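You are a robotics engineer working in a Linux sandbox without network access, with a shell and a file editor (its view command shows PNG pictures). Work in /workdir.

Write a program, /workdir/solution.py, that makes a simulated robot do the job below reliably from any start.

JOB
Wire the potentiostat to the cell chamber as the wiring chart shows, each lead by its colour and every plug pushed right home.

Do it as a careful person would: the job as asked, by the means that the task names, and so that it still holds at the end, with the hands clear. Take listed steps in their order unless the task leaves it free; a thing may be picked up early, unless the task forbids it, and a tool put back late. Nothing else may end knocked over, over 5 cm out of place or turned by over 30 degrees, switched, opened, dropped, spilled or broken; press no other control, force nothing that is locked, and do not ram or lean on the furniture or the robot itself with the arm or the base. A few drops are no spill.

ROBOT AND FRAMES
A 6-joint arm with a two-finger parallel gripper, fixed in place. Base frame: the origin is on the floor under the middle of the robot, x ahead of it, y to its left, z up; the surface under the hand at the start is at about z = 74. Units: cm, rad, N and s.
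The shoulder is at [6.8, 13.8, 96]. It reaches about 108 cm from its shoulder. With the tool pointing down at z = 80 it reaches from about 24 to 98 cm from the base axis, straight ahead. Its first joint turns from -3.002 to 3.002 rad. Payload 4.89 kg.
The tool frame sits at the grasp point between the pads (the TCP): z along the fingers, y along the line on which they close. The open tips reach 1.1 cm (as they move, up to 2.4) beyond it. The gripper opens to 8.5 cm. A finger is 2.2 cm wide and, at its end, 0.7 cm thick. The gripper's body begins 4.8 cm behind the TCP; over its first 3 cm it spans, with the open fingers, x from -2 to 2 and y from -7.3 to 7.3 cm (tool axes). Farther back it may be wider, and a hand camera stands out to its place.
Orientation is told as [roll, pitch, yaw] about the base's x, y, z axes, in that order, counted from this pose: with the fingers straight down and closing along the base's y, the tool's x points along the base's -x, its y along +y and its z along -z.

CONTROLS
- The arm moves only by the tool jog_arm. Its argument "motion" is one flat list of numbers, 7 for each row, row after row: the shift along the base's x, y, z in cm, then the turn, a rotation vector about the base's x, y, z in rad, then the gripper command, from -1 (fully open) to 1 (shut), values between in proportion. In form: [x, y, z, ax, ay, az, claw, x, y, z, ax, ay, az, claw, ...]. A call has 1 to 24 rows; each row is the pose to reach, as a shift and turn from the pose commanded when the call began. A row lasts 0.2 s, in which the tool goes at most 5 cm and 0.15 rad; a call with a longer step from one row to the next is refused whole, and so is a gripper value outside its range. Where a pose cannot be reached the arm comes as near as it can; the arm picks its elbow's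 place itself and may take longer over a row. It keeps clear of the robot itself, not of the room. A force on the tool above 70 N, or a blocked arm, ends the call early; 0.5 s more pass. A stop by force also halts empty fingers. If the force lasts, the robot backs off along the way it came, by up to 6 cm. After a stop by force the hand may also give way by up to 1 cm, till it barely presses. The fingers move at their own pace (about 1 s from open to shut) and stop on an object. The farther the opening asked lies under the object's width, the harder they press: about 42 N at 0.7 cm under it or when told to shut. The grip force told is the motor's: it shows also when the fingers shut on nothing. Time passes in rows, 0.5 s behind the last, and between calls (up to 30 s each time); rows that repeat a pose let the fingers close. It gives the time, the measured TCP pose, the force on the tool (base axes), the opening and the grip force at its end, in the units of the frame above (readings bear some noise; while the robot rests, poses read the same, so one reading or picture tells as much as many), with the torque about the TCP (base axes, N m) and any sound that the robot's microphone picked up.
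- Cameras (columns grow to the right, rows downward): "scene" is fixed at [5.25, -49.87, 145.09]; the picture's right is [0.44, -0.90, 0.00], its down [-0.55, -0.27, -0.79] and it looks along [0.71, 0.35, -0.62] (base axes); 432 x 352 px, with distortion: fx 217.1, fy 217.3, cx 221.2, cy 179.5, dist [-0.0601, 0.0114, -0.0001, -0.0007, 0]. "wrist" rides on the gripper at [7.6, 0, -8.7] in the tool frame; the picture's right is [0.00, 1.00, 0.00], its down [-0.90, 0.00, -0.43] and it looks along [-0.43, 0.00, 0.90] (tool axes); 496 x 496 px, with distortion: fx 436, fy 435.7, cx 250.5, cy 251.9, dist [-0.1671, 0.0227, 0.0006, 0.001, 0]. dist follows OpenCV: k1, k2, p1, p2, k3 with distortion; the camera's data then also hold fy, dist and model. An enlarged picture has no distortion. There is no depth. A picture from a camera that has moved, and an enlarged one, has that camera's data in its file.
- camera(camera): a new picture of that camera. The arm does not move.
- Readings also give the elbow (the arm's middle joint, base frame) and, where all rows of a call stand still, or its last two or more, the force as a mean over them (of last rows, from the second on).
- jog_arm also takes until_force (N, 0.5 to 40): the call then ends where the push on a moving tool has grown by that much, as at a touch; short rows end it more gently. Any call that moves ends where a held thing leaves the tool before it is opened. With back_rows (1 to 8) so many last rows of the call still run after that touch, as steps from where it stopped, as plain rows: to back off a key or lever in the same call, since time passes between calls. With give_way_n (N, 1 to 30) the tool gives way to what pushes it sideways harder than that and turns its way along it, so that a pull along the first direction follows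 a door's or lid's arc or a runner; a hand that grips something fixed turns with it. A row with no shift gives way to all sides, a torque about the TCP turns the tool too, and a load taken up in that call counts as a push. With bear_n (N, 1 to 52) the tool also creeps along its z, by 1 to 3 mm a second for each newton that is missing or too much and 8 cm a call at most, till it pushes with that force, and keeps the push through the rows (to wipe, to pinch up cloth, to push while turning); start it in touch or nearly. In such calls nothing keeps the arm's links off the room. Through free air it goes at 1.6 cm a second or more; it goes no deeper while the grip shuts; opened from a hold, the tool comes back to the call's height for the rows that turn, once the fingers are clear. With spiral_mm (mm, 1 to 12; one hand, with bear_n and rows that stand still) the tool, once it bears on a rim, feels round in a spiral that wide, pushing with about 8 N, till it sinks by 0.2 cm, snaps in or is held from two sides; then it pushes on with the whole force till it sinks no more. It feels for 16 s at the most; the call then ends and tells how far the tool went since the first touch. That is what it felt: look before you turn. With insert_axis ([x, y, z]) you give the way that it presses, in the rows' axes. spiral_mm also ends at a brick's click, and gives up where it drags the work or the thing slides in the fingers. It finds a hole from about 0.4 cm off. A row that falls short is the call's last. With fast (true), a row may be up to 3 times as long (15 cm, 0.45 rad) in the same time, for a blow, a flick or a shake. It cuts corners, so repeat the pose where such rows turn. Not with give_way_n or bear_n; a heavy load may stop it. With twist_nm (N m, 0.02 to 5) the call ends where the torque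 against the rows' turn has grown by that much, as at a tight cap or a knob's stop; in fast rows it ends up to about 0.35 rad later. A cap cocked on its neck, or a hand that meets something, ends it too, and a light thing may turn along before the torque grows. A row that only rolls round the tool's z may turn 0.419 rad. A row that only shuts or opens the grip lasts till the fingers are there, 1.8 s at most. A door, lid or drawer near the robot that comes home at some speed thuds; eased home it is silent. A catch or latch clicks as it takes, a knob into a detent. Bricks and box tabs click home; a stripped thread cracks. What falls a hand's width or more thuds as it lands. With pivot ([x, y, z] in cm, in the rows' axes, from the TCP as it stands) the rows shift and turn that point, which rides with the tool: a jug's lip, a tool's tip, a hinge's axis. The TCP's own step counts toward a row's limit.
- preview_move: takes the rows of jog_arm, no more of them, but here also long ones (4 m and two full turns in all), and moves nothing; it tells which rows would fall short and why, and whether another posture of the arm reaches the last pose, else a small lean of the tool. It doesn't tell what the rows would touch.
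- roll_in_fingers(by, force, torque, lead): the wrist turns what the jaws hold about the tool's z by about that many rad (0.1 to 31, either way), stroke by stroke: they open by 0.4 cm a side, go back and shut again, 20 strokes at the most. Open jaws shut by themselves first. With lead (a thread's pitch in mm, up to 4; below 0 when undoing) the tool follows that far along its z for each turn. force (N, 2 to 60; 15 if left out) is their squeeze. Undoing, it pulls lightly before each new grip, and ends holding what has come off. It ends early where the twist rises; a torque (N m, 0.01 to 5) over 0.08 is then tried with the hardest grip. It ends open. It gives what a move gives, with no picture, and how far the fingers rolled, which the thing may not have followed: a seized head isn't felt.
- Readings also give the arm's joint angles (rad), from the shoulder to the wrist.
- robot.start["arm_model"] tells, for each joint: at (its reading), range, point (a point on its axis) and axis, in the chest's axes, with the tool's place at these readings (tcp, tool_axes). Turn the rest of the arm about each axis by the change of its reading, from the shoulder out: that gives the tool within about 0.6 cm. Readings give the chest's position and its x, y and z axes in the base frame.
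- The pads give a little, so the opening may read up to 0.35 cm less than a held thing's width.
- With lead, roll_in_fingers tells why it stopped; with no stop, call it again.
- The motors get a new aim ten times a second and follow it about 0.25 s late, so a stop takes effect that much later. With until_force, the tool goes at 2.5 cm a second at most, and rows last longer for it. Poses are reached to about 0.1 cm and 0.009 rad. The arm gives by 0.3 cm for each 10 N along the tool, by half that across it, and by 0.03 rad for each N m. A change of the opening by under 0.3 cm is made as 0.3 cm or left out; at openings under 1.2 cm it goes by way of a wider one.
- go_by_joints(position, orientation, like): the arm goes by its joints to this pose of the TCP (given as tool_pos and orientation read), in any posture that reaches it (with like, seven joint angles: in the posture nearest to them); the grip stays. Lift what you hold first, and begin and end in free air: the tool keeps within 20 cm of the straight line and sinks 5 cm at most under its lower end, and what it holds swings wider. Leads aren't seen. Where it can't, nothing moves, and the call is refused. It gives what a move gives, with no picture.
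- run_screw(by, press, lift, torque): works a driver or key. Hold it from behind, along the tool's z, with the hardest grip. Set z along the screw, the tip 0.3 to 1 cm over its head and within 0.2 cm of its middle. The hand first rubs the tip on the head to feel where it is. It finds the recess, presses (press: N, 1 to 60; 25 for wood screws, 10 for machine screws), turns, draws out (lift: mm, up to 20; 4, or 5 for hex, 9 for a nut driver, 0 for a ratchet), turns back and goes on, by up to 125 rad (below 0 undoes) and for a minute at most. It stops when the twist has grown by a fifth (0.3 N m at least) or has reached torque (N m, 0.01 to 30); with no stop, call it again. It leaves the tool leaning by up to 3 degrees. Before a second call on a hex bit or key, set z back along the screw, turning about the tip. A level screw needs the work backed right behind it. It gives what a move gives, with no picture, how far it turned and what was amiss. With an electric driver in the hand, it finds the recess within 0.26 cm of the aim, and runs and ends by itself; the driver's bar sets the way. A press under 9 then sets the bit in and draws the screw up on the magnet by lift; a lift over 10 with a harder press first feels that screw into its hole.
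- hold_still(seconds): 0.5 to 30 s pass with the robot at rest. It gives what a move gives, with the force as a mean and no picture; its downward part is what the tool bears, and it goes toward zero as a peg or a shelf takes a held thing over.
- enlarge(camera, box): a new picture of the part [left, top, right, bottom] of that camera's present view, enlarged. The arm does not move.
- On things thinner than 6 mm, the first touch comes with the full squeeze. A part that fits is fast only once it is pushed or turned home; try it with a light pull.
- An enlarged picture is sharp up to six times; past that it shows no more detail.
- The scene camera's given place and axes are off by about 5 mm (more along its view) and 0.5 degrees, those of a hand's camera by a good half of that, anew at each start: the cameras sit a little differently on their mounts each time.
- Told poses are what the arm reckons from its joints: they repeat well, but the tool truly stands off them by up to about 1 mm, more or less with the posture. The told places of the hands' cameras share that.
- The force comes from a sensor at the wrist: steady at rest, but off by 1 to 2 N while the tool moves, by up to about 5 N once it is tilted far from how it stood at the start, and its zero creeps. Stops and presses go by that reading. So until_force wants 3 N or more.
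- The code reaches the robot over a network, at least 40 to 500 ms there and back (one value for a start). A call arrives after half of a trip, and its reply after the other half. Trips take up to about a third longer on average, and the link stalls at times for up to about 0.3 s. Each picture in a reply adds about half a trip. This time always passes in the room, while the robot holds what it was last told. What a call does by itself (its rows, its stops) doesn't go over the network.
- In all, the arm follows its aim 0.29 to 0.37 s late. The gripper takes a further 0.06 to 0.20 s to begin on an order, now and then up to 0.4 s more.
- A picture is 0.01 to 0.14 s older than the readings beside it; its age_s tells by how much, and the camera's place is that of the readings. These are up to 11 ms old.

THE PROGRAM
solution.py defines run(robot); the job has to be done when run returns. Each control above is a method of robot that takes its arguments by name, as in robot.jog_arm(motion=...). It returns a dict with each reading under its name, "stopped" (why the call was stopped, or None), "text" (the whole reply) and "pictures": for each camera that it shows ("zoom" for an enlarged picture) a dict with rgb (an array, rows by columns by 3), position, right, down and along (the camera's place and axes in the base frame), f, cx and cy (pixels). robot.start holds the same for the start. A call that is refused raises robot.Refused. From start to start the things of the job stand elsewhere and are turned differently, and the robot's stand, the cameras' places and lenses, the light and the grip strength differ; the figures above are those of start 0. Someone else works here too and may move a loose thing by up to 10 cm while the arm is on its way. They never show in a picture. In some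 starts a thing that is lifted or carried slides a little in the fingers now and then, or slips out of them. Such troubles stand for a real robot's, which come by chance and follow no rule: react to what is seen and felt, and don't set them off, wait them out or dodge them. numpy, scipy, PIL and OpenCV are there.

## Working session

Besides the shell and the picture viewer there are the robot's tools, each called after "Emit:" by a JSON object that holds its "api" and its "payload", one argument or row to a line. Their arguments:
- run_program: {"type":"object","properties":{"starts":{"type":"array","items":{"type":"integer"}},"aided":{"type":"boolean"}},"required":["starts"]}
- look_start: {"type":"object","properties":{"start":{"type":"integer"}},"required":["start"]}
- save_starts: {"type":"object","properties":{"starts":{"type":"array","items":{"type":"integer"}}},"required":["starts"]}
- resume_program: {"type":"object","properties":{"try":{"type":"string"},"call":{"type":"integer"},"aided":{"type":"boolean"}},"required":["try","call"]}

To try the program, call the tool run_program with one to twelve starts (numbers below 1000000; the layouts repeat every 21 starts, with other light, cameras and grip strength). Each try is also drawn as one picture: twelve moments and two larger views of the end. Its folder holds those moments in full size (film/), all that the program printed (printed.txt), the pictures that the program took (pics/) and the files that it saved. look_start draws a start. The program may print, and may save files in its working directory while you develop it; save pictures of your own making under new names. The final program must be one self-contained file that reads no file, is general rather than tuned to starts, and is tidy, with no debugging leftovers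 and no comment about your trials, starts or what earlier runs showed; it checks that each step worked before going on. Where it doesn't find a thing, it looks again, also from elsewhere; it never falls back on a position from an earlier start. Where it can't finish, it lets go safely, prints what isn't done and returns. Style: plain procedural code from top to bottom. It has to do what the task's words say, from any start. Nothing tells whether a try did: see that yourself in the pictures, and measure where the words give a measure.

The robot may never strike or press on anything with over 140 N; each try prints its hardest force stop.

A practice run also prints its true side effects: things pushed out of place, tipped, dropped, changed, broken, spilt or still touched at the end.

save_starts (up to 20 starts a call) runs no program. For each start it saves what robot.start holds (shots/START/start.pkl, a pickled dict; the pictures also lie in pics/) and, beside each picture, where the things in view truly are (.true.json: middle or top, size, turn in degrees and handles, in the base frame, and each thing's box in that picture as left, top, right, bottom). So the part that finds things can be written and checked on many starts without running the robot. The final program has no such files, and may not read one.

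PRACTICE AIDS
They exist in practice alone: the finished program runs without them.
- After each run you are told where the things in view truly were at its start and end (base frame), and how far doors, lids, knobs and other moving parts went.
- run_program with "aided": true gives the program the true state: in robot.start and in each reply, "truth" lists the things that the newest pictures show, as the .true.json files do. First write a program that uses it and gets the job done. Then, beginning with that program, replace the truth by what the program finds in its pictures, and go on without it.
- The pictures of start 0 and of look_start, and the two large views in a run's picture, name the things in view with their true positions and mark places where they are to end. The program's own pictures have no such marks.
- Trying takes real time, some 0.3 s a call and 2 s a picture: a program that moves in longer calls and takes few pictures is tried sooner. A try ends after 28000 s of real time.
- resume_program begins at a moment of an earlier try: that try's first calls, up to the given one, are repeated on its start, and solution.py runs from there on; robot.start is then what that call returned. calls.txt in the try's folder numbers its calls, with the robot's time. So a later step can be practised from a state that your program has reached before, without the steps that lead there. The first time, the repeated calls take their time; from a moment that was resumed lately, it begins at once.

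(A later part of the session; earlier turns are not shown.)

```bash
cd /workdir && cat src/p5_steps.py
```

```text
# ---------------------------------------------------------------- getting to know the bench

def begin(robot):
    """The record of the job: the hand camera's place on the tool and its error, the opening asked for, the boxes'
    poses and lettering, the bench's edge, where each lead was last seen, and for each plug in a socket how far it
    may seem to stand out before it is pressed again."""
    view = mounted(robot.start['pictures']['wrist'], np.zeros(6))
    tool = tool_axes(robot.start['orientation'])
    lens = {key: view[key] for key in ('f', 'fy', 'cx', 'cy', 'dist') if key in view}
    lens.update(at=(view['at'] - robot.start['tool_pos']) @ tool, axes=view['axes'] @ tool, size=len(view['rgb']))
    return {'robot': robot, 'now': robot.start, 'lens': lens, 'mount': np.zeros(6), 'opening': WIDE,
            'boxes': {}, 'faces': {}, 'edge': 0.0, 'seen': {}, 'seated': {}, 'snapped': False}


def overview(job, x, pitch):
    """Views from high up along the whole bench."""
    rise_to(job, CARRY)
    views = []
    for y in (-20, 4, 28, 52)[::1 if hand_pose(job)[1] < 16 else -1]:
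        move(job, [x, y, OVERVIEW, 0, pitch, 0])
        views.append(look(job))
    return views


def find_boxes(job):
    """Finds both boxes, the bench's edge and where the leads lie."""
    views = []
    for x, pitch in ((32, -0.15), (36, -0.45), (48, -0.1)):
        views += overview(job, x, pitch)
        found = {name: find_panel(views, name, (38, -35), (88, 60)) for name in LABELS}
        if all(matches.sum() > 1.6 for _, matches in found.values()):
            break
    else:
        return False
    job['boxes'] = {name: pose for name, (pose, _) in found.items()}
    job['edge'] = find_bench_edge(views, min(pose[0] for pose in job['boxes'].values()))
    spotted = {colour: [] for colour in CHART}
    for view in views:
        plan = map_bench(job, view, (job['edge'] - 2, view['at'][1] - 30), (88, view['at'][1] + 30))
        for colour in CHART:
            spotted[colour] += spot_plugs(plan, colour)
    for colour, entries in spotted.items():
        if entries:
            job['seen'][colour] = middle_of(max(entries, key=lambda entry: entry[0])[1])
    return True


def check_box(job, name):
    """Follows a box's pose by its lettering, from farther back if it has moved; tells whether it was seen."""
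    pose = job['boxes'][name]
    for turn in (None, 0, 0.5, -0.5):
        if turn is not None:
            move(job, facing(job, place(pose, SOCKETS[2] + UP), 36, pose[2] + turn, -0.45, 0.1), 2, until_force=12)
        view = look(job)
        for reach in (0.9,) if turn is None else (0.9, 10.8):
            found, likeness = follow_box(view, job['faces'][name], pose, reach)
            if likeness > 0.56:
                job['boxes'][name] = found
                return True
    return False


def crowding(job, name, other):
    """How far the other box stands sideways from the path to this box's nearest socket; below 0 it is in the path."""
    depth, width, _ = BOX_SIZE[other]
    footprint = place(job['boxes'][other], lattice(np.linspace(0, depth, 12), (-width / 2, width / 2), [0]))
    ahead, left, _ = in_axes_of(job['boxes'][name], footprint).T
    left = (left * np.sign(left.mean()))[(ahead > -10) & (ahead < -0.5)]
    return left.min(initial=np.inf) - SOCKETS[0, 1]


def make_room(job):
    """Slides a box sideways if it stands in front of the other one's sockets; tells whether they are free."""
    for name, other in itertools.permutations(LABELS):
        for _ in range(3):
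            gap = crowding(job, name, other)
            if gap > 3:
                break
            pose, (depth, width, _) = job['boxes'][other], BOX_SIZE[other]
            side = np.sign(pose[1] - job['boxes'][name][1])
            away = side * level_axes(pose[2])[1]
            start = place(pose, [depth / 2, -side * (width / 2 + 2.5), 4.5])
            rise_to(job, CARRY)
            job['opening'] = 5.5
            move(job, [*start[:2], CARRY, 0, 0, pose[2] + side * np.pi / 2])
            if not shift(job, (start[2] - CARRY) * UP, 1, until_force=8):
                rise_to(job, CARRY)
                return False
            shift(job, (6.6 - gap) * away, 0.4, until_force=40)
            slid = (hand_pose(job)[:3] - start) @ away - 1.4
            shift(job, -1.5 * away, 1)
            rise_to(job, CARRY)
            job['opening'] = WIDE
            job['boxes'][other] = pose = pose + slid * away
            move(job, facing(job, place(pose, SOCKETS[2]), 34, pose[2], -0.3, 0.1))
            if job['faces']:
                found = check_box(job, other)
            else:
                job['boxes'][other], matches = find_panel([look(job)], other, pose[:2] - 16, pose[:2] + 16)
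                found = matches.sum() > 1.6
            if not found:
                return False
    return all(crowding(job, *names) > 3 for names in itertools.permutations(LABELS))


def view_panel(job, name):
    """Views of a panel from several sides that all show its five sockets in one place, each with the box's pose."""
    for distance in (26, 30, 34):
        views = []
        for turn, pitch in ((0.5, -0.3), (-0.5, -0.3), (0, -0.6)):
            pose = job['boxes'][name]
            middle = place(pose, SOCKETS[2] + UP)
            move(job, facing(job, middle, distance, pose[2] + turn, pitch, 0.1))
            view = look_closely(job, middle, distance - 15)
            pose, matches = find_panel([view], name, pose[:2] - 14, pose[:2] + 14)
            if matches.sum() > 1.2:
                job['boxes'][name] = pose
            if matches.min() > 0.2:
                views.append((view, pose))
        if len(views) > 1 and np.ptp([pose for _, pose in views], axis=0).max() < 1.7:
            return views
    return []


def measure_boxes(job):
    """Fixes the boxes' poses and the camera's mount by the sockets, and learns the panels' lettering."""
    sightings, fronts = [], {}
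    for name in sorted(LABELS, key=lambda name: abs(job['boxes'][name][1] - hand_pose(job)[1])):
        for view, pose in view_panel(job, name):
            fronts[name], job['boxes'][name] = view, pose
            sightings += [(view, name, index, project(view, find_socket(view, centre, pose[2], 0.42)[0]))
                          for index, centre in enumerate(place(pose, SOCKETS))]
        if name not in fronts:
            return False
    job['mount'], job['boxes'] = adjust(sightings, job['boxes'])
    job['faces'] = {name: lettering(mounted(fronts[name], job['mount']), job['boxes'][name]) for name in LABELS}
    return True


# ---------------------------------------------------------------- taking a plug

def other_box(name):
    return next(other for other in LABELS if other != name)


def socket_of(colour, name):
    return LABELS[name].index(CHART[colour][list(LABELS).index(name)])


def socket_place(job, colour, name, out=0.0):
    """The middle of the socket that takes that lead, or a point so far in front of it."""
    return place(job['boxes'][name], SOCKETS[socket_of(colour, name)] - [out, 0, 0])


def is_seated(job, view, colour, plug):
    """Whether a plug that was spotted on the bench's plan is really one that sits in a socket."""
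    sight = unit(middle_of(plug) - view['at'])
    return any(np.linalg.norm(np.cross(socket_place(job, colour, name, BODY / 2) - view['at'], sight)) < 1.5
               for name in LABELS if (colour, name) in job['seated'])


def plugs_near(job, view, colour, point, reach):
    """The plan round a point and the loose plugs of that colour on it."""
    plan = map_bench(job, view, point[:2] - reach, point[:2] + reach)
    return plan, [(match, plug) for match, plug in spot_plugs(plan, colour) if not is_seated(job, view, colour, plug)]


def plugs_in_close_view(job, view, colour, point):
    """The plan round a point and the loose plugs on it that both colour and outline bear out."""
    plan, spotted = plugs_near(job, view, colour, point, 6)
    fits = [(match, *right_way_round(view, plug)) for match, plug in spotted if match > 0.6]
    return plan, [plug for match, plug, outline in fits if outline > 0.45 and match + outline > 1.32]


def front_of_boxes(job, names=LABELS):
    return min(place(job['boxes'][name], [0, side, 0])[0] for name in names for side in (-10, 10))


def find_plugs(job, colour, count):
    """Looks for so many loose plugs of a lead, first where it should lie and then all over the bench."""
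    front = front_of_boxes(job)
    spots = [np.array([x, y, BENCH]) for x in (front - 10, front + 12) for y in (-35, -12, 12, 35, 58)]
    if colour in job['seen']:
        spots = sorted(spots + [job['seen'][colour]], key=lambda spot: np.linalg.norm(spot - job['seen'][colour]))
    rise_to(job, CARRY)
    job['opening'] = WIDE
    found = []
    for spot in spots:
        station = facing(job, spot, 44, 0, 0.1)
        station[0] = max(station[0], 32)
        move(job, station)
        for _, guess in plugs_near(job, look(job), colour, spot, 28)[1][:4]:
            if len(found) < count and all(np.linalg.norm(guess[:3] - plug[:3]) > 1.1 for plug, _ in found):
                point = middle_of(guess)
                plan, plugs = plugs_in_close_view(job, look_closely(job, point, 7), colour, point)
                found += [(plug, plan) for plug in plugs
                          if all(np.linalg.norm(middle_of(plug) - middle_of(other)) > 1.1 for other, _ in found)]
        if len(found) >= count or (found and spot is not spots[0]):
            break
    return found


def grip_pose(plug):
    """The pose of the TCP with the fingers square on a plug's body, as far as the hand can lean."""
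    point = plug[:3] - GRIP_BACK * pin_axis(plug)
    point[2] = max(point[2], BENCH + PLUG_RADIUS)
    orientation = [0, -np.clip(plug[4] + 0.02, -0.6, 0.4) * (abs(plug[4]) > 0.09), wound(point, plug[3])]
    return np.r_[point - GRIP_ABOVE * tool_axes(orientation)[:, 2], orientation]


def room_for_hand(job, pose):
    """How far the hand, down at that pose, stays from the robot, the boxes and the seated plugs; below 0 it can't."""
    room = np.hypot(*pose[:2]) - NEAREST
    for name, box in job['boxes'].items():
        depth, width, _ = BOX_SIZE[name]
        blocks = [((depth / 2, 0), (depth / 2, width / 2), (2.0, 5.5, 5.0))]
        blocks += [((-PLUG_END / 2, SOCKETS[socket_of(colour, name), 1]), (PLUG_END / 2, PLUG_RADIUS), (1.1, 2.3, 0))
                   for colour, where in job['seated'] if where == name]
        for middle, half, (along, across, above) in blocks:
            section = lattice(np.linspace(-along, along, 5), np.linspace(-across, across, 11), [0, -above])
            hand = pose[:3] + section @ tool_axes(pose[3:]).T
            room = min(room, (np.abs(in_axes_of(box, hand)[:, :2] - middle) - half).max(-1).min())
    return room


def clutter(plan, poses):
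    """How much cord or plug lies where the fingers would come down, for each pose (x, y, yaw), from 0 to 1."""
    cords = np.max([plan[colour] for colour in CHART], 0)
    return read_plan(plan, cords, poses, np.linspace(-1.2, 1.2, 9), np.r_[-2:-1.2:0.25, 1.25:2.1:0.25])


def best_plug(job, found, failed):
    """The plug that is easiest to take, of those that the hand has room for and has not failed on, or None."""
    choices = []
    for plug, plan in found:
        pose = grip_pose(plug)
        if room_for_hand(job, pose) > 0 and all(np.linalg.norm(plug[:3] - other[:3]) > 1 for other in failed):
            choices.append((8 * clutter(plan, pose[[0, 1, 5]]) + 3 * abs(wrap(pose[5] - plug[3])), plug))
    return min(choices, key=lambda choice: choice[0])[1] if choices else None


def view_plug(job, colour, plug):
    """Views a plug from two places close above it; gives the plan round it and its true pose, or None if it's gone."""
    for _ in range(3):
        hover, views = grip_pose(plug) * [1, 1, 0, 0, 0, 1] + [0, 0, CARRY, 0, 0, 0], []
        for aside in (5, 0):
            move(job, hover + [*(aside * level_axes(hover[5])[1] + aside / 5 * UP), 0, 0, 0])
            views.append(look_closely(job, middle_of(plug), 5.5))
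        plan, spotted = plugs_near(job, views[-1], colour, middle_of(plug), 6)
        spotted.sort(key=lambda entry: np.linalg.norm(middle_of(entry[1]) - middle_of(plug)))
        fits = ((match, *locate_plug(views, guess)) for match, guess in spotted if match > 0.6)
        before, plug = plug, next((fit for match, fit, outline in fits if outline > max(0.45, 1.25 - match)), None)
        if plug is None or (np.linalg.norm(plug[:2] - before[:2]) < 1.5 and abs(wrap(plug[3] - before[3])) < 0.3):
            break
    if plug is not None and plug[2] < BENCH + PLUG_RADIUS + 0.25 and abs(plug[4]) < 0.06:
        plug, _ = fit_plug(views, np.r_[plug[:2], BENCH + PLUG_RADIUS, plug[3], 0], 0.03)
    return plan, plug


def take_plug(job, colour, plug):
    """Grips a plug; gives its pose in the hand (ahead, left, up, yaw, rise), or None if it isn't held square."""
    job['opening'] = AJAR
    plan, plug = view_plug(job, colour, plug)
    if plug is None or room_for_hand(job, grip_pose(plug)) < 0:
        return None
    pose = grip_pose(plug)
    asides = np.outer([0, -0.45, 0.45], level_axes(pose[5])[1])
    pose[:3] += asides[np.argmin(clutter(plan, pose[[0, 1, 5]] + asides) + [0, 0.08, 0.08])]
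    clearance = 0.4 if clutter(plan, pose[[0, 1, 5]]) > 0.04 else 0.18
    pose[2] = max(pose[2], BENCH + FINGERTIP * np.cos(pose[4]) + 1.1 * abs(np.sin(pose[4])) + clearance)
    move(job, np.r_[pose[:2], CARRY - 1.5, pose[3:]])
    if not move(job, pose, 0.5, until_force=8) and hand_pose(job)[2] > pose[2] + 0.3:
        return None
    set_grip(job, SHUT)
    if not holds_plug(job):
        set_grip(job, AJAR)
        return None
    ahead, _, up, _, rise = hold_of(hand_pose(job), plug)
    return np.array([ahead, 0, up - 0.08, 0, rise]) if abs(rise) < 0.2 else None


# ---------------------------------------------------------------- bringing a plug to its socket

def carry(job, way, stride, **limits):
    """Goes through the poses; tells whether nothing held the lead back and the plug is still in the hand."""
    return all(move(job, pose, stride, **limits) and holds_plug(job) for pose in way)


def upright(points, yaw):
    """Poses of the TCP at these points with the fingers straight down."""
    return [np.r_[point, 0, 0, yaw] for point in points]


def vantage(job, colour, name):
    """The pose from which the camera sees the lettering round a socket."""
    return facing(job, socket_place(job, colour, name), 25, job['boxes'][name][2], -0.7, 0.14)


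def within_hoist(x, y):
    """The point nearest to (x, y) over which the arm reaches the hoisting height."""
    offset = np.array([x - 6, y])
    return np.r_[offset * min(1, FARTHEST / np.linalg.norm(offset)) + [6, 0], HOIST]


def hoist(job):
    """Draws the whole lead out toward the robot and up, till it hangs clear of the boxes and the other leads."""
    here = hand_pose(job)
< truncated lines 308-327 >
... wish[1]) / 8 + 2 * np.maximum(overstep, 0).sum(0)
    for name, pose in job['boxes'].items():
        half = np.array(BOX_SIZE[name][:2]) / 2
        beyond = np.maximum(np.abs(in_axes_of(pose, plan['grid'])[..., :2] - [half[0], 0]) - half, 0)
        cost += np.maximum(11 - np.linalg.norm(beyond, axis=-1), 0) / 2
    job['seen'][colour] = plan['grid'].reshape(-1, 3)[np.argmin(cost)]
    return job['seen'][colour][:2]


def lay_out(job, colour, name):
    """Lands the free plug of the hanging lead on the other box's side and pays the cord out toward the socket."""
    socket, goal = socket_place(job, colour, name), vantage(job, colour, name)
    side = np.sign(job['boxes'][other_box(name)][1] - job['boxes'][name][1])
    wish = np.array([(job['edge'] + front_of_boxes(job, [other_box(name)])) / 2 - 1, socket[1] + 32 * side])
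    ahead = TRAIL * level_axes(goal[5])[0, :2]
    if not carry(job, upright([within_hoist(*wish + ahead)], goal[5]), 2.5):
        return False
    above = clear_spot(job, colour, wish) + ahead
    taut = np.sqrt(max((HANG - 4) ** 2 - np.sum((goal[:2] - above) ** 2), 400))
    way = [[*above, BENCH + HANG + 2], [*above, BENCH + HANG - 1], [*goal[:2], BENCH + taut], goal[:3]]
    return carry(job, upright(way, goal[5]), 2)


def bring_over(job, colour, name):
    """Brings the second plug of a lead along the front of the boxes to its socket."""
    here, goal = hand_pose(job), vantage(job, colour, name)
    way = [here + [*2 * UP, 0, 0, 0]] + upright([[min(here[0], front_of_boxes(job) - 5), here[1], CARRY]], here[5])
    return carry(job, way + upright([goal[:3]], goal[5]), 2, until_force=8)


def put_down(job, colour):
    """Lays what the hand holds on a clear part of the bench and takes the hand away."""
    here = hand_pose(job)
    job['seen'][colour] = np.r_[here[:2], BENCH]
    if job['opening'] == SHUT and job['now']['gripper_width'] > 0.15:
        lane = (job['edge'] + front_of_boxes(job)) / 2
        if move(job, [lane + 3, here[1], BENCH + 24, 0, 0, here[5]], 2, until_force=8):
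            spot = clear_spot(job, colour, [lane, here[1]])
            move(job, [*spot, BENCH + 10, 0, 0, here[5]], 2, until_force=8)
        move(job, [*hand_pose(job)[:2], BENCH + FINGERTIP + 0.6, 0, 0, here[5]], 1, until_force=5)
    let_go(job)


def shift_by_cord(job, colour):
    """Moves a lead by a pinch on its cord where no plug of it can be taken; tells whether a cord was seen."""
    spot = job['seen'].get(colour, hand_pose(job))
    rise_to(job, CARRY)
    job['opening'] = WIDE
    for distance, reach in ((44, 26), (24, 7)):
        station = facing(job, np.r_[spot[:2], BENCH], distance, 0, 0.1, 0.2)
        move(job, np.r_[max(station[0], NEAREST), station[1:]])
        plan = map_bench(job, look(job), spot[:2] - reach, spot[:2] + reach, height=0.3)
        points = plan['grid'][plan[colour] > 0.6]
        points = points[(points[:, 0] > job['edge'] + 2) & (points[:, 0] < front_of_boxes(job) + 14)]
        poses = np.array([[x, y, yaw] for x, y, _ in points[::len(points) // 200 + 1] for yaw in np.r_[-1.5:1.6:0.2]])
        if not len(poses):
            return False
        along = np.linspace(-1.2, 1.2, 7)
        thin = np.subtract(*[read_plan(plan, plan[colour], poses, along, across) for across in ([0], (-0.5, 0.5))])
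        order = np.argsort(4 * clutter(plan, poses) + np.linalg.norm(poses[:, :2] - spot[:2], axis=1) / 25 - thin)
        poses = [np.r_[x, y, CARRY, 0, 0, yaw] for x, y, yaw in poses[order][thin[order] > 0.4]]
        spot = next((pose for pose in poses if room_for_hand(job, pose) > 0.5), None)
        if spot is None:
            return False
    job['opening'] = AJAR
    move(job, spot)
    shift(job, (BENCH + FINGERTIP - 0.08 - CARRY) * UP, 0.6, until_force=6)
    set_grip(job, SHUT)
    if job['now']['gripper_width'] > 0.15 and shift(job, 10 * UP, 1, until_force=8):
        move(job, [*hand_pose(job)[:5], np.copysign(np.pi / 2, spot[5])], until_force=8)
    put_down(job, colour)
    return True


def let_go(job):
    set_grip(job, AJAR)
    rise_to(job, CARRY)


# ---------------------------------------------------------------- plugging in

def plug_in_hand(pose, held):
    """The held plug's pose with the TCP at that pose."""
    axes = (tool_axes(pose[3:]) * [-1, 1, -1]).T
    return np.r_[pose[:3] + held[:3] @ axes, pose[5] + held[3], held[4] - pose[4]]


def hold_of(pose, plug):
    """The inverse of plug_in_hand."""
    axes = (tool_axes(pose[3:]) * [-1, 1, -1]).T
    return np.r_[axes @ (plug[:3] - pose[:3]), plug[3] - pose[5], plug[4] + pose[4]]


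def pin_tip(pose, held):
    plug = plug_in_hand(pose, held)
    return plug[:3] + PIN * pin_axis(plug)


def aimed(held, point, yaw):
    """The pose of the TCP that puts the held plug's tip at a point, with the pin level."""
    pose = np.array([0, 0, 0, 0, held[4], yaw])
    return np.r_[point - pin_tip(pose, held), pose[3:]]


def slid(held, along, tilt):
    """A plug's pose in the hand after it has slid forward and tilted up between the pads."""
    return held + [along + GRIP_BACK * (np.cos(tilt) - 1), 0, GRIP_BACK * np.sin(tilt), 0, tilt]


def sight_pin(job, colour, name, held):
    """From one view of both: the plug's pose in the hand and its socket's middle, or None if either is amiss."""
    pose = hand_pose(job)
    view = look_closely(job, plug_in_hand(pose, held)[:3], 4.2)
    fits = []
    for tilt in np.arange(-0.32, 0.33, 0.02):
        plugs = np.array([plug_in_hand(pose, slid(held, along, tilt)) for along in np.arange(-1.2, 1.3, 0.1)])
        plug, match = fit_plug([view], plugs[np.argmax(outline_match(view, plugs))], 0.01)
        fits.append([*hold_of(pose, plug), match - 0.04 * abs(tilt)])
    holds, matches = np.array(fits)[:, :5], np.array(fits)[:, 5]
    alike = np.abs(holds - holds[np.argmax(matches)]).max(1) < 0.25
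    held = np.average(holds, 0, alike * np.exp((matches - matches.max()) / 0.006))
    socket, clarity = find_socket(view, socket_place(job, colour, name), job['boxes'][name][2], 0.5)
    socket = view['at'] + (socket - view['at']) * (BENCH + SOCKETS[0, 2] - view['at'][2]) / (socket - view['at'])[2]
    return (held, socket) if matches.max() > 0.5 and clarity > 0.35 and -0.35 < held[4] < 0.26 else None


def push(job, inward, distance, force):
    """Creeps along the socket's axis till the force is reached."""
    count = int(np.clip(np.ceil(distance / 0.1), 1, 24))
    jog(job, [[*inward * distance * (row + 1) / count, 0, 0, 0] for row in range(count)], until_force=force)


def pin_depth(job, held, socket, yaw):
    return (pin_tip(hand_pose(job), held) - socket) @ level_axes(yaw)[0]


def start_pin(job, held, socket, yaw):
    """Gets the pin into the hole, feeling for it where it meets the rim; gives the plug's pose in the hand or None."""
    inward = level_axes(yaw)[0]
    for _ in range(3):
        for _ in range(2):
            move(job, aimed(held, socket - 0.4 * inward, yaw), 0.5, until_force=9)
        push(job, inward, PIN + 0.7, 9)
        touch = pin_depth(job, held, socket, yaw)
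        if job['snapped'] or touch > FREE_DEPTH - 0.3:
            return held
        jog(job, [np.zeros(6)] * 3, bear_n=10, spiral_mm=6, insert_axis=inward.tolist())
        depth = pin_depth(job, held, socket, yaw)
        if job['snapped'] or depth - touch > 0.7 or (depth - touch > 0.25 and depth > 0.9):
            return np.r_[held[0] + max(-touch, 0), held[1:4], (held[4] + hand_pose(job)[4] - 0.015) / 2]
        # A touch that comes early or late shows how far the plug was misjudged along the line of sight.
        held = held + np.clip(0.1 - touch, -0.8, 0.8) * np.array([1, 0, -0.94, 0, 0])
        shift(job, -(max(depth, touch, 0) + 1.2) * inward, 0.5)
    return None


def push_home(job, held, socket, yaw):
    """Pushes on the started plug till it snaps in, and no farther than that should take."""
    if not job['snapped']:
        move(job, aimed(held, pin_tip(hand_pose(job), held), yaw), 0.5)
        push(job, level_axes(yaw)[0], max(PIN - pin_depth(job, held, socket, yaw), 0) + 0.6, 18)


def face_panel(job, name):
    """Brings the camera before a box's plugs and follows its pose; gives the point that the camera is aimed at."""
    rise_to(job, CARRY)
    job['opening'] = WIDE
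    middle = place(job['boxes'][name], SOCKETS[2] - [1, 0, 0])
    move(job, facing(job, middle, 26, job['boxes'][name][2], -0.3, 0.1))
    check_box(job, name)
    return middle


def grip_seated(job, colour, name, out):
    """Takes a straight grip on a plug that stands so far out of its socket; gives its pose in the hand or None."""
    held = np.array([GRIP_BACK, 0, -GRIP_ABOVE, 0, 0])
    pose = aimed(held, socket_place(job, colour, name, np.clip(out, 0, 1.2) - PIN), job['boxes'][name][2])
    job['opening'] = AJAR
    move(job, np.r_[pose[:2], CARRY, pose[3:]])
    move(job, pose, 0.5, until_force=8)
    set_grip(job, SHUT)
    return held if holds_plug(job) else None


def press_again(job, colour, name, out, insist):
    """Pushes once more on a plug that stands so far out of its socket; tells whether it was there."""
    yaw, held = job['boxes'][name][2], grip_seated(job, colour, name, out)
    if held is None:
        return False
    job['snapped'] = False
    push_home(job, held, socket_place(job, colour, name), yaw)
    if insist and not job['snapped']:
        # A box that slides away under a slow push stands up to a brisk one.
        shift(job, -0.5 * level_axes(yaw)[0], 0.5)
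        shift(job, 1.3 * level_axes(yaw)[0], 1.5)
    return True


def unplug(job, colour, name):
    """Draws a seated plug out again; gives its pose in the hand, or None if it wasn't there or didn't come."""
    face_panel(job, name)
    held = grip_seated(job, colour, name, 0)
    if held is not None and not shift(job, -3 * level_axes(job['boxes'][name][2])[0], 0.3, until_force=25):
        job['seated'][colour, name] = UNHEARD
        let_go(job)
        return None
    del job['seated'][colour, name]
    return held


def insert(job, colour, name, held):
    """Aims the held plug at its socket and pushes it in; tells whether its pin is in there."""
    if not (carry(job, [vantage(job, colour, name)], 2, until_force=10) and check_box(job, name)):
        return False
    yaw = job['boxes'][name][2]
    goal = aimed(held, socket_place(job, colour, name, STAND_OFF), yaw)
    above = goal + [*(6 * UP - 1.5 * level_axes(yaw)[0]), 0, 0, 0]
    if not (carry(job, [above], 2.5) and carry(job, [goal], 0.5, until_force=6)):
        return False
    sighting = sight_pin(job, colour, name, held)
    job['snapped'] = False
    held = None if sighting is None else start_pin(job, *sighting, yaw)
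    if held is None:
        return False
    push_home(job, held, sighting[1], yaw)
    return True


def wire_lead(job, colour):
    """Plugs in the loose ends of a lead, the far box first so that the other end stays on its own side."""
    failed = []
    for _ in range(7):
        open_ends = [name for name in LABELS if (colour, name) not in job['seated']]
        if not open_ends:
            return
        found = find_plugs(job, colour, len(open_ends))
        plug = best_plug(job, found, failed)
        if found:
            job['seen'][colour] = middle_of(found[0][0] if plug is None else plug)
        if plug is not None:
            name = max(open_ends, key=lambda name: np.linalg.norm(socket_place(job, colour, name) - plug[:3]))
            held = take_plug(job, colour, plug)
        elif len(open_ends) == 1:
            # The free end is out of sight or reach, so the lead is laid out anew from its other end.
            name = other_box(open_ends[0])
            held = unplug(job, colour, name)
        elif shift_by_cord(job, colour):
            continue
        else:
            return
        brought = held is not None and (bring_over(job, colour, name) if (colour, other_box(name)) in job['seated']
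                                        else hoist(job) and lay_out(job, colour, name))
        if brought and insert(job, colour, name, held):
            job['seated'][colour, name] = HEARD if job['snapped'] else UNHEARD
            let_go(job)
            if not job['snapped']:
                check_plugs(job, name)
        else:
            failed += [] if plug is None else [plug]
            put_down(job, colour)
            make_room(job)


# ---------------------------------------------------------------- checking the work

def seating(job, view, colour, name):
    """How far a plug stands out of its socket in the view, or None if it isn't seen there."""
    yaw, socket = job['boxes'][name][2], socket_place(job, colour, name)
    outs = np.arange(-0.2, 1.5, 0.05)
    plugs = np.array([[*socket_place(job, colour, name, out), yaw, 0] for out in outs])
    best = np.argmax(outline_match(view, plugs))
    plan = map_bench(job, view, socket[:2] - 9, socket[:2] + 9, height=SOCKETS[0, 2])
    shown = read_plan(plan, plan[colour], plugs[best, [0, 1, 3]], np.linspace(-2.8, -1.2, 5), (-0.35, 0, 0.35))
    return outs[best] if shown > 0.5 else None


def check_plugs(job, name):
    """Looks at a box's plugs and presses on each that doesn't show as home; tells whether none needed that."""
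    view = look_closely(job, face_panel(job, name), 10)
    outs = {colour: seating(job, view, colour, name) for colour in CHART if (colour, name) in job['seated']}
    doubtful = [colour for colour, out in outs.items() if (0.2 if out is None else out) > job['seated'][colour, name]]
    for colour in doubtful:
        out, unheard = outs[colour] or 0, job['seated'][colour, name] < HEARD
        if press_again(job, colour, name, out, unheard or out > FELT):
            job['seated'][colour, name] = FLUSH if unheard and not job['snapped'] else FELT
        else:
            del job['seated'][colour, name]
        let_go(job)
    return not doubtful


def wire_up(job):
    """Does the job, going over it again while something is amiss; gives what is still not done."""
    if not (find_boxes(job) and make_room(job) and measure_boxes(job)):
        return ['no lead is plugged in, as the two panels were not found with room before them']
    for _ in range(3):
        for colour in CHART:
            wire_lead(job, colour)
        undone = [f'not every plug at the {name} was seen to be right home' for name in LABELS
                  if not check_plugs(job, name)]
        undone += [f'the {colour} lead is not in the {name}' for colour in CHART for name in LABELS
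                   if (colour, name) not in job['seated']]
        if not undone:
            break
    return undone


def run(robot):
    job = begin(robot)
    try:
        undone = wire_up(job)
    except robot.Refused as refusal:
        undone = [f'only {len(job["seated"])} of the ten plugs are in, as a call was refused: {refusal}']
        put_down(job, next(iter(CHART)))
    rise_to(job, OVERVIEW)
    print('Not done: ' + '; '.join(undone) if undone else 'Done: all ten plugs are home.')
```

```bash
cd /workdir && cat src/p1_base.py src/p2_panels.py
```

```text
"""Wire the potentiostat to the cell chamber with five banana leads.

Lengths are in cm, angles in rad, forces in N, places in the robot's base frame.
A box's pose is (x, y, yaw) of the middle of its front panel, yaw pointing into the box.
A plug's pose is (x, y, z, yaw, rise) of the front of its body, yaw and rise pointing along its pin.
"""
import itertools

import cv2
import numpy as np
from scipy import ndimage, optimize
from scipy.spatial.transform import Rotation

# The sockets of each panel from left to right, and the wiring chart.
LABELS = {'potentiostat': ('WE', 'WS', 'RE', 'CE', 'GND'), 'chamber': ('I-', 'V-', 'V+', 'I+', 'CASE')}
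CHART = {'yellow': ('GND', 'CASE'), 'red': ('CE', 'I-'), 'white': ('RE', 'V-'),
         'blue': ('WS', 'V+'), 'green': ('WE', 'I+')}

# Boxes: depth, width and height; sockets in a box's own axes (inward, left, up).
BENCH = 74.0
BOX_SIZE = {'potentiostat': (12.0, 20.0, 7.3), 'chamber': (11.0, 20.0, 7.8)}
SOCKETS = np.array([[0.0, 3.6 * (2 - k), 3.0] for k in range(5)])
DISC_RADIUS, RING_RADIUS, HOLE_RADIUS = 1.0, 0.325, 0.25

# Plugs: lengths from the front of the body. Each row of the outline is a point on one side of it (along the
# pin, sideways, toward the rim that shows foremost) and its normal (sideways, ahead), longer where it is less sure.
PIN, BODY, PLUG_END, PLUG_RADIUS = 1.8, 3.0, 4.5, 0.6
OUTLINE = np.array([[0.7, 0.19, 0, 1, 0], [1.0, 0.195, 0, 1, 0], [1.3, 0.19, 0, 1, 0.05], [1.56, 0.18, 0, 0.95, 0.3],
                    [1.73, 0.11, 0.03, 0.7, 0.7], [1.8, 0.03, 0.05, 0.2, 1],
                    [-0.08, 0.3, 0.55, 0.2, 2.5], [-0.08, 0.4, 0.5, 0.8, 2.3],
                    [-0.3, 0.6, 0, 2.5, 0], [-1.1, 0.6, 0, 2.5, 0], [-1.9, 0.6, 0, 2.5, 0], [-2.7, 0.6, 0, 2.5, 0],
                    [-3.21, 0.56, 0, 0.9, -0.45], [-3.42, 0.49, 0, 0.85, -0.5], [-3.7, 0.355, 0, 1, -0.1],
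                    [-4.0, 0.317, 0, 1, -0.1], [-4.3, 0.282, 0, 1, -0.1], [-4.53, 0.23, 0, 0.3, -0.95]])

# Colours as logarithms: socket discs against their panel (R, G, B), leads against the bench (R/G, B/G).
DISC_COLOUR = {'potentiostat': np.array([[0.25, 1.1, 0.2], [0.0, 0.7, 1.25], [1.85, 1.7, 1.55],
                                         [1.6, 0.0, -0.25], [1.8, 1.5, -0.25]]),
               'chamber': np.full((5, 3), -1.3)}
TINT = {'red': (1.2, -0.18), 'green': (-0.54, -0.65), 'blue': (-0.36, 0.48), 'yellow': (0.25, -1.16),
        'gold': (0.25, -0.6)}

# The hand: the fingertips' reach past the TCP, where the TCP is behind and above a plug's front, the openings.
FINGERTIP = 2.42
GRIP_BACK, GRIP_ABOVE = 2.0, 2.0
WIDE, AJAR, SHUT = 8.5, 2.5, 0.0

# Heights of the TCP for going about, for the overview and for a lead to hang free.
CARRY, OVERVIEW, HOIST = BENCH + 12.5, BENCH + 38, BENCH + 60

# How far below and behind the TCP the free end of a lead hangs.
HANG, TRAIL = 52.0, 7.3

# The arm: how near to its base it gets down to the bench, how far out it gets when it hoists a lead and when it
# lands the free end, and how far its wrist turns.
NEAREST, FARTHEST, LANDING_REACH, WRIST_TURN = 33.3, 61.0, 67.0, 3.02

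# The pin's gap to the panel while it is aimed, and how deep it goes before it meets the socket's spring.
STAND_OFF, FREE_DEPTH = 1.8, 1.4

# How far a plug may seem to stand out in a picture: one that went in without a snap, one that gave none when pressed
# again either, one that snapped in, and one that snapped in and was also pressed again or snapped at that press.
UNHEARD, FLUSH, HEARD, FELT = -1.0, 0.06, 0.12, 0.27

UP = np.array([0.0, 0.0, 1.0])


# ---------------------------------------------------------------- geometry

def wrap(angle):
    return (angle + np.pi) % (2 * np.pi) - np.pi


def unit(vectors):
    return vectors / np.linalg.norm(vectors, axis=-1, keepdims=True)


def level_axes(yaw):
    """Rows: ahead, left and up for a heading."""
    c, s = np.cos(yaw), np.sin(yaw)
    return np.array([[c, s, 0.0], [-s, c, 0.0], UP])


def tool_axes(orientation):
    """Columns: the tool's x, y and z."""
    return Rotation.from_euler('xyz', orientation).as_matrix() * [-1, 1, -1]


def place(poses, local):
    """Points given in the axes of things that stand on the bench at (x, y, yaw), in the base frame."""
    poses, local = np.asarray(poses, float), np.asarray(local, float)
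    x, y, yaw = (poses[..., i].reshape(poses.shape[:-1] + (1,) * (local.ndim - 1)) for i in range(3))
    c, s = np.cos(yaw), np.sin(yaw)
    return np.stack(np.broadcast_arrays(x + c * local[..., 0] - s * local[..., 1],
                                        y + s * local[..., 0] + c * local[..., 1], BENCH + local[..., 2]), -1)


def in_axes_of(pose, points):
    """The inverse of place."""
    return (np.asarray(points) - [pose[0], pose[1], BENCH]) @ level_axes(pose[2]).T


def pin_axis(plugs):
    yaw, rise = plugs[..., 3], plugs[..., 4]
    return np.stack([np.cos(yaw) * np.cos(rise), np.sin(yaw) * np.cos(rise), np.sin(rise)], -1)


def lattice(*ranges):
    """All combinations of the given values, one in each row."""
    return np.array(list(itertools.product(*ranges)), float)


def bench_grid(low, high, step, z):
    x, y = np.meshgrid(np.arange(low[0], high[0], step), np.arange(low[1], high[1], step), indexing='ij')
    return np.stack([x, y, np.full_like(x, z)], -1)


def climb(score, start, strides, halvings):
    """Pattern search for the highest score; each row of strides is one direction to search in."""
    moves = lattice(*[(0, -1, 1)] * len(strides)) @ np.asarray(strides, float)
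    best = np.array(start, float)
    for _ in range(halvings):
        for _ in range(10):
            values = score(best + moves)
            pick = np.argmax(values)
            best = best + moves[pick]
            if pick == 0:
                break
        moves = moves / 2
    return best, values[pick]


# ---------------------------------------------------------------- pictures

def mounted(view, mount):
    """The view with its camera's told place and axes corrected by a shift and a turn in the camera's axes."""
    told = np.array([view['right'], view['down'], view['along']], float)
    return dict(view, at=np.array(view['position']) + mount[:3] @ told,
                axes=Rotation.from_rotvec(mount[3:]).as_matrix() @ told)


def make_view(picture, mount):
    view = mounted(picture, mount)
    view['log'] = np.log(cv2.GaussianBlur(picture['rgb'].astype(np.float32), (0, 0), 0.7) + 8)
    return view


def project(view, points):
    seen = (np.asarray(points) - view['at']) @ view['axes'].T
    depth = np.maximum(seen[..., 2], 1e-3)
    x, y = seen[..., 0] / depth, seen[..., 1] / depth
    squared = np.minimum(x * x + y * y, 4)
    if 'dist' in view:
        k1, k2, p1, p2, k3 = view['dist']
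        gain = 1 + squared * (k1 + squared * (k2 + squared * k3))
        x, y = (x * gain + 2 * p1 * x * y + p2 * (squared + 2 * x * x),
                y * gain + p1 * (squared + 2 * y * y) + 2 * p2 * x * y)
    pixels = np.stack([view['f'] * x + view['cx'], view.get('fy', view['f']) * y + view['cy']], -1)
    return np.where(((seen[..., 2] < 1) | (squared > 1.2))[..., None], -1e3, pixels)


def sample(view, points):
    """The log colours seen at the points, and whether they lie in the picture."""
    pixels = project(view, points).astype(np.float32)
    count = pixels.size // 2
    block = np.resize(pixels, (count // 1024 + 1, 1024, 2))
    colours = cv2.remap(view['log'], block, None, cv2.INTER_LINEAR, borderMode=cv2.BORDER_REPLICATE)
    inside = ((pixels >= 0) & (pixels <= np.array(view['log'].shape[1::-1]) - 1)).all(-1)
    return colours.reshape(-1, 3)[:count].reshape(pixels.shape[:-1] + (3,)), inside


def hidden_by(view, points, origin, axes, low, high):
    """Whether a block, given by its bounds in its own axes, stands between the camera and the points."""
    eye = (view['at'] - origin) @ axes.T
    rays = (points - view['at']) @ axes.T + 1e-9
    first, second = (np.array(low) - eye) / rays, (np.array(high) - eye) / rays
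    enter, leave = np.minimum(first, second).max(-1), np.maximum(first, second).min(-1)
    return (enter < leave) & (enter < 1) & (leave > 0)


def contrast(view, points, normals, spans):
    """How strongly the colour changes across each point along its normal, as a mean over several spans."""
    total = 0
    for span in spans:
        inner, inner_seen = sample(view, points - span * normals)
        outer, outer_seen = sample(view, points + span * normals)
        change = inner - outer
        change = change - 0.6 * change.mean(-1, keepdims=True)
        total = total + np.tanh(np.linalg.norm(change, axis=-1) / 0.6) * (inner_seen & outer_seen)
    return total / len(spans)


# ---------------------------------------------------------------- seeing the boxes

def socket_match(view, name, poses):
    """For each pose of a box, how much each of its five sockets looks like one, from 0 to 1."""
    offsets = np.array([[0, 0.62, 0], [0, -0.62, 0], [0, 0, 0.6], [0, 0, -0.6],
                        [0, 1.6, 0], [0, -1.6, 0], [0, 1.2, -1.2], [0, -1.2, -1.2]])
    colours, seen = sample(view, place(poses, SOCKETS[:, None] + offsets))
    disc, panel = colours[..., :4, :], colours[..., 4:, :]
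    change, wanted = disc.mean(-2) - panel.mean(-2), unit(DISC_COLOUR[name])
    along = (change * wanted).sum(-1)
    astray = np.linalg.norm(change - along[..., None] * wanted, axis=-1)
    uneven = np.linalg.norm(disc.std(-2), axis=-1) + np.linalg.norm(panel.std(-2), axis=-1)
    scale = 0.35 * np.linalg.norm(DISC_COLOUR[name], axis=1) + 0.65 * np.abs(along)
    return np.clip((along - astray - uneven) / scale, 0, 1) * seen.all(-1)


def find_panel(views, name, low, high):
    """The pose of a box whose panel lies within the bounds, and the match of each of its sockets."""
    grid = bench_grid(low, high, 0.2, BENCH + SOCKETS[0, 2])
    guesses = [np.zeros(3)]
    for view in views:
        colours, seen = sample(view, grid)
        blob = cv2.GaussianBlur(colours, (0, 0), 3) - cv2.GaussianBlur(colours, (0, 0), 7)
        blob = np.linalg.norm(blob, axis=-1) * seen
        peaks = (blob == ndimage.maximum_filter(blob, 7)) & (blob > 0.1)
        spots = grid[peaks][np.argsort(-blob[peaks])[:250]]
        if len(spots):
            poses = np.concatenate([np.c_[spots[:, :2] - left * level_axes(yaw)[1, :2], np.full(len(spots), yaw)]
                                    for yaw in np.radians(np.arange(-60, 61, 3)) for left in SOCKETS[:, 1]])
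            guesses += list(poses[np.argsort(-socket_match(view, name, poses).sum(-1))[:25]])
    nudges = lattice(np.linspace(-0.4, 0.4, 5), np.linspace(-0.4, 0.4, 5), (-0.025, 0, 0.025))
    poses = (np.array(guesses)[:, None] + nudges).reshape(-1, 3)
    matches = np.max([socket_match(view, name, poses) for view in views], 0)
    best = np.argmax(matches.sum(-1))
    return poses[best], matches[best]


def find_socket(view, centre, yaw, reach):
    """The middle of the socket near centre in a panel's plane, and how clearly its hole shows."""
    _, left, _ = level_axes(yaw)
    turns = np.linspace(0, 2 * np.pi, 24, endpoint=False)[:, None]
    spokes = np.cos(turns) * left + np.sin(turns) * UP
    span = max(0.05, 1.3 * np.linalg.norm(centre - view['at']) / view['f'])

    def hole(middles):
        dark, seen = sample(view, middles[:, None] + (HOLE_RADIUS - span) * spokes)
        light, _ = sample(view, middles[:, None] + (HOLE_RADIUS + RING_RADIUS) / 2 * spokes)
        return (np.tanh((light - dark).mean(-1)) * seen).mean(-1)

    def score(middles):
        rim = contrast(view, middles[:, None] + DISC_RADIUS * spokes, spokes, (span, 2 * span))
        return rim.mean(-1) + hole(middles)

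    steps = np.arange(-reach, reach + 0.01, 0.06)
    guesses = centre + lattice(steps, steps) @ [left, UP]
    middle, _ = climb(score, guesses[np.argmax(score(guesses))], [0.03 * left, 0.03 * UP], 3)
    return middle, hole(middle[None])[0]


def adjust(sightings, boxes):
    """The camera mount's error and the boxes' poses that best explain the sockets seen from several sides."""
    names = list(boxes)

    def misfit(values):
        errors = [values[:3] / 0.3, values[3:6] / 0.006]
        for view, name, index, pixel in sightings:
            pose = values[6 + 3 * names.index(name):][:3]
            errors.append((project(mounted(view, values[:6]), place(pose, SOCKETS[index])) - pixel) / 0.7)
        return np.concatenate(errors)

    start = np.concatenate([np.zeros(6)] + [boxes[name] for name in names])
    values = optimize.least_squares(misfit, start, loss='soft_l1', x_scale='jac').x
    return values[:6], {name: values[6 + 3 * i:][:3] for i, name in enumerate(names)}


def lettering(view, poses):
    """The brightness over the lettered strip above the sockets, scaled for correlation, for each pose of a box."""
    colours, seen = sample(view, place(poses, lattice([0], np.arange(-9.4, 9.5, 0.2), np.arange(4.2, 6.9, 0.2))))
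    light = colours.mean(-1)
    light = (light - (light * seen).sum(-1, keepdims=True) / (seen.sum(-1, keepdims=True) + 1e-9)) * seen
    return light / (np.linalg.norm(light, axis=-1, keepdims=True) + 1e-9)


def follow_box(view, face, pose, reach):
    """The pose within reach of the given one at which a box's known lettering shows, and its correlation."""
    def best_near(guesses):
        return max((climb(lambda poses: lettering(view, poses) @ face, guess, np.diag([0.1, 0.1, 0.015]), 4)
                    for guess in guesses), key=lambda fit: fit[1])

    steps = np.arange(-reach, reach + 0.01, 0.3)
    guesses = pose + lattice(steps, steps, np.arange(-reach, reach + 0.01, 0.9) / 15)
    parts = np.array_split(guesses, len(guesses) // 300 + 1)
    pose, _ = best_near(guesses[np.argsort(-np.concatenate([lettering(view, part) @ face for part in parts]))[:5]])
    # The labels look much alike, so a match may be off by whole sockets.
    return best_near(np.c_[place(pose, SOCKETS)[:, :2], np.full(len(SOCKETS), pose[2])])


def find_bench_edge(views, front):
    """The x at which the bench's colour ends, looking back from the boxes' front."""
    grid = bench_grid((front - 45, -15), (front - 3, 50), 0.25, BENCH)
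    colours, seen = (np.concatenate(part, 1) for part in zip(*[sample(view, grid) for view in views]))
    rows = seen.sum(1) > 40
    tints = np.array([np.median(row[mask] - row[mask].mean(-1, keepdims=True), 0)
                      for row, mask in zip(colours[rows], seen[rows])])
    foreign = np.linalg.norm(tints - np.median(tints[-20:], 0), axis=1) > 0.09
    xs = grid[rows, 0, 0]
    return xs[foreign].max() if foreign.any() else xs.min()
```

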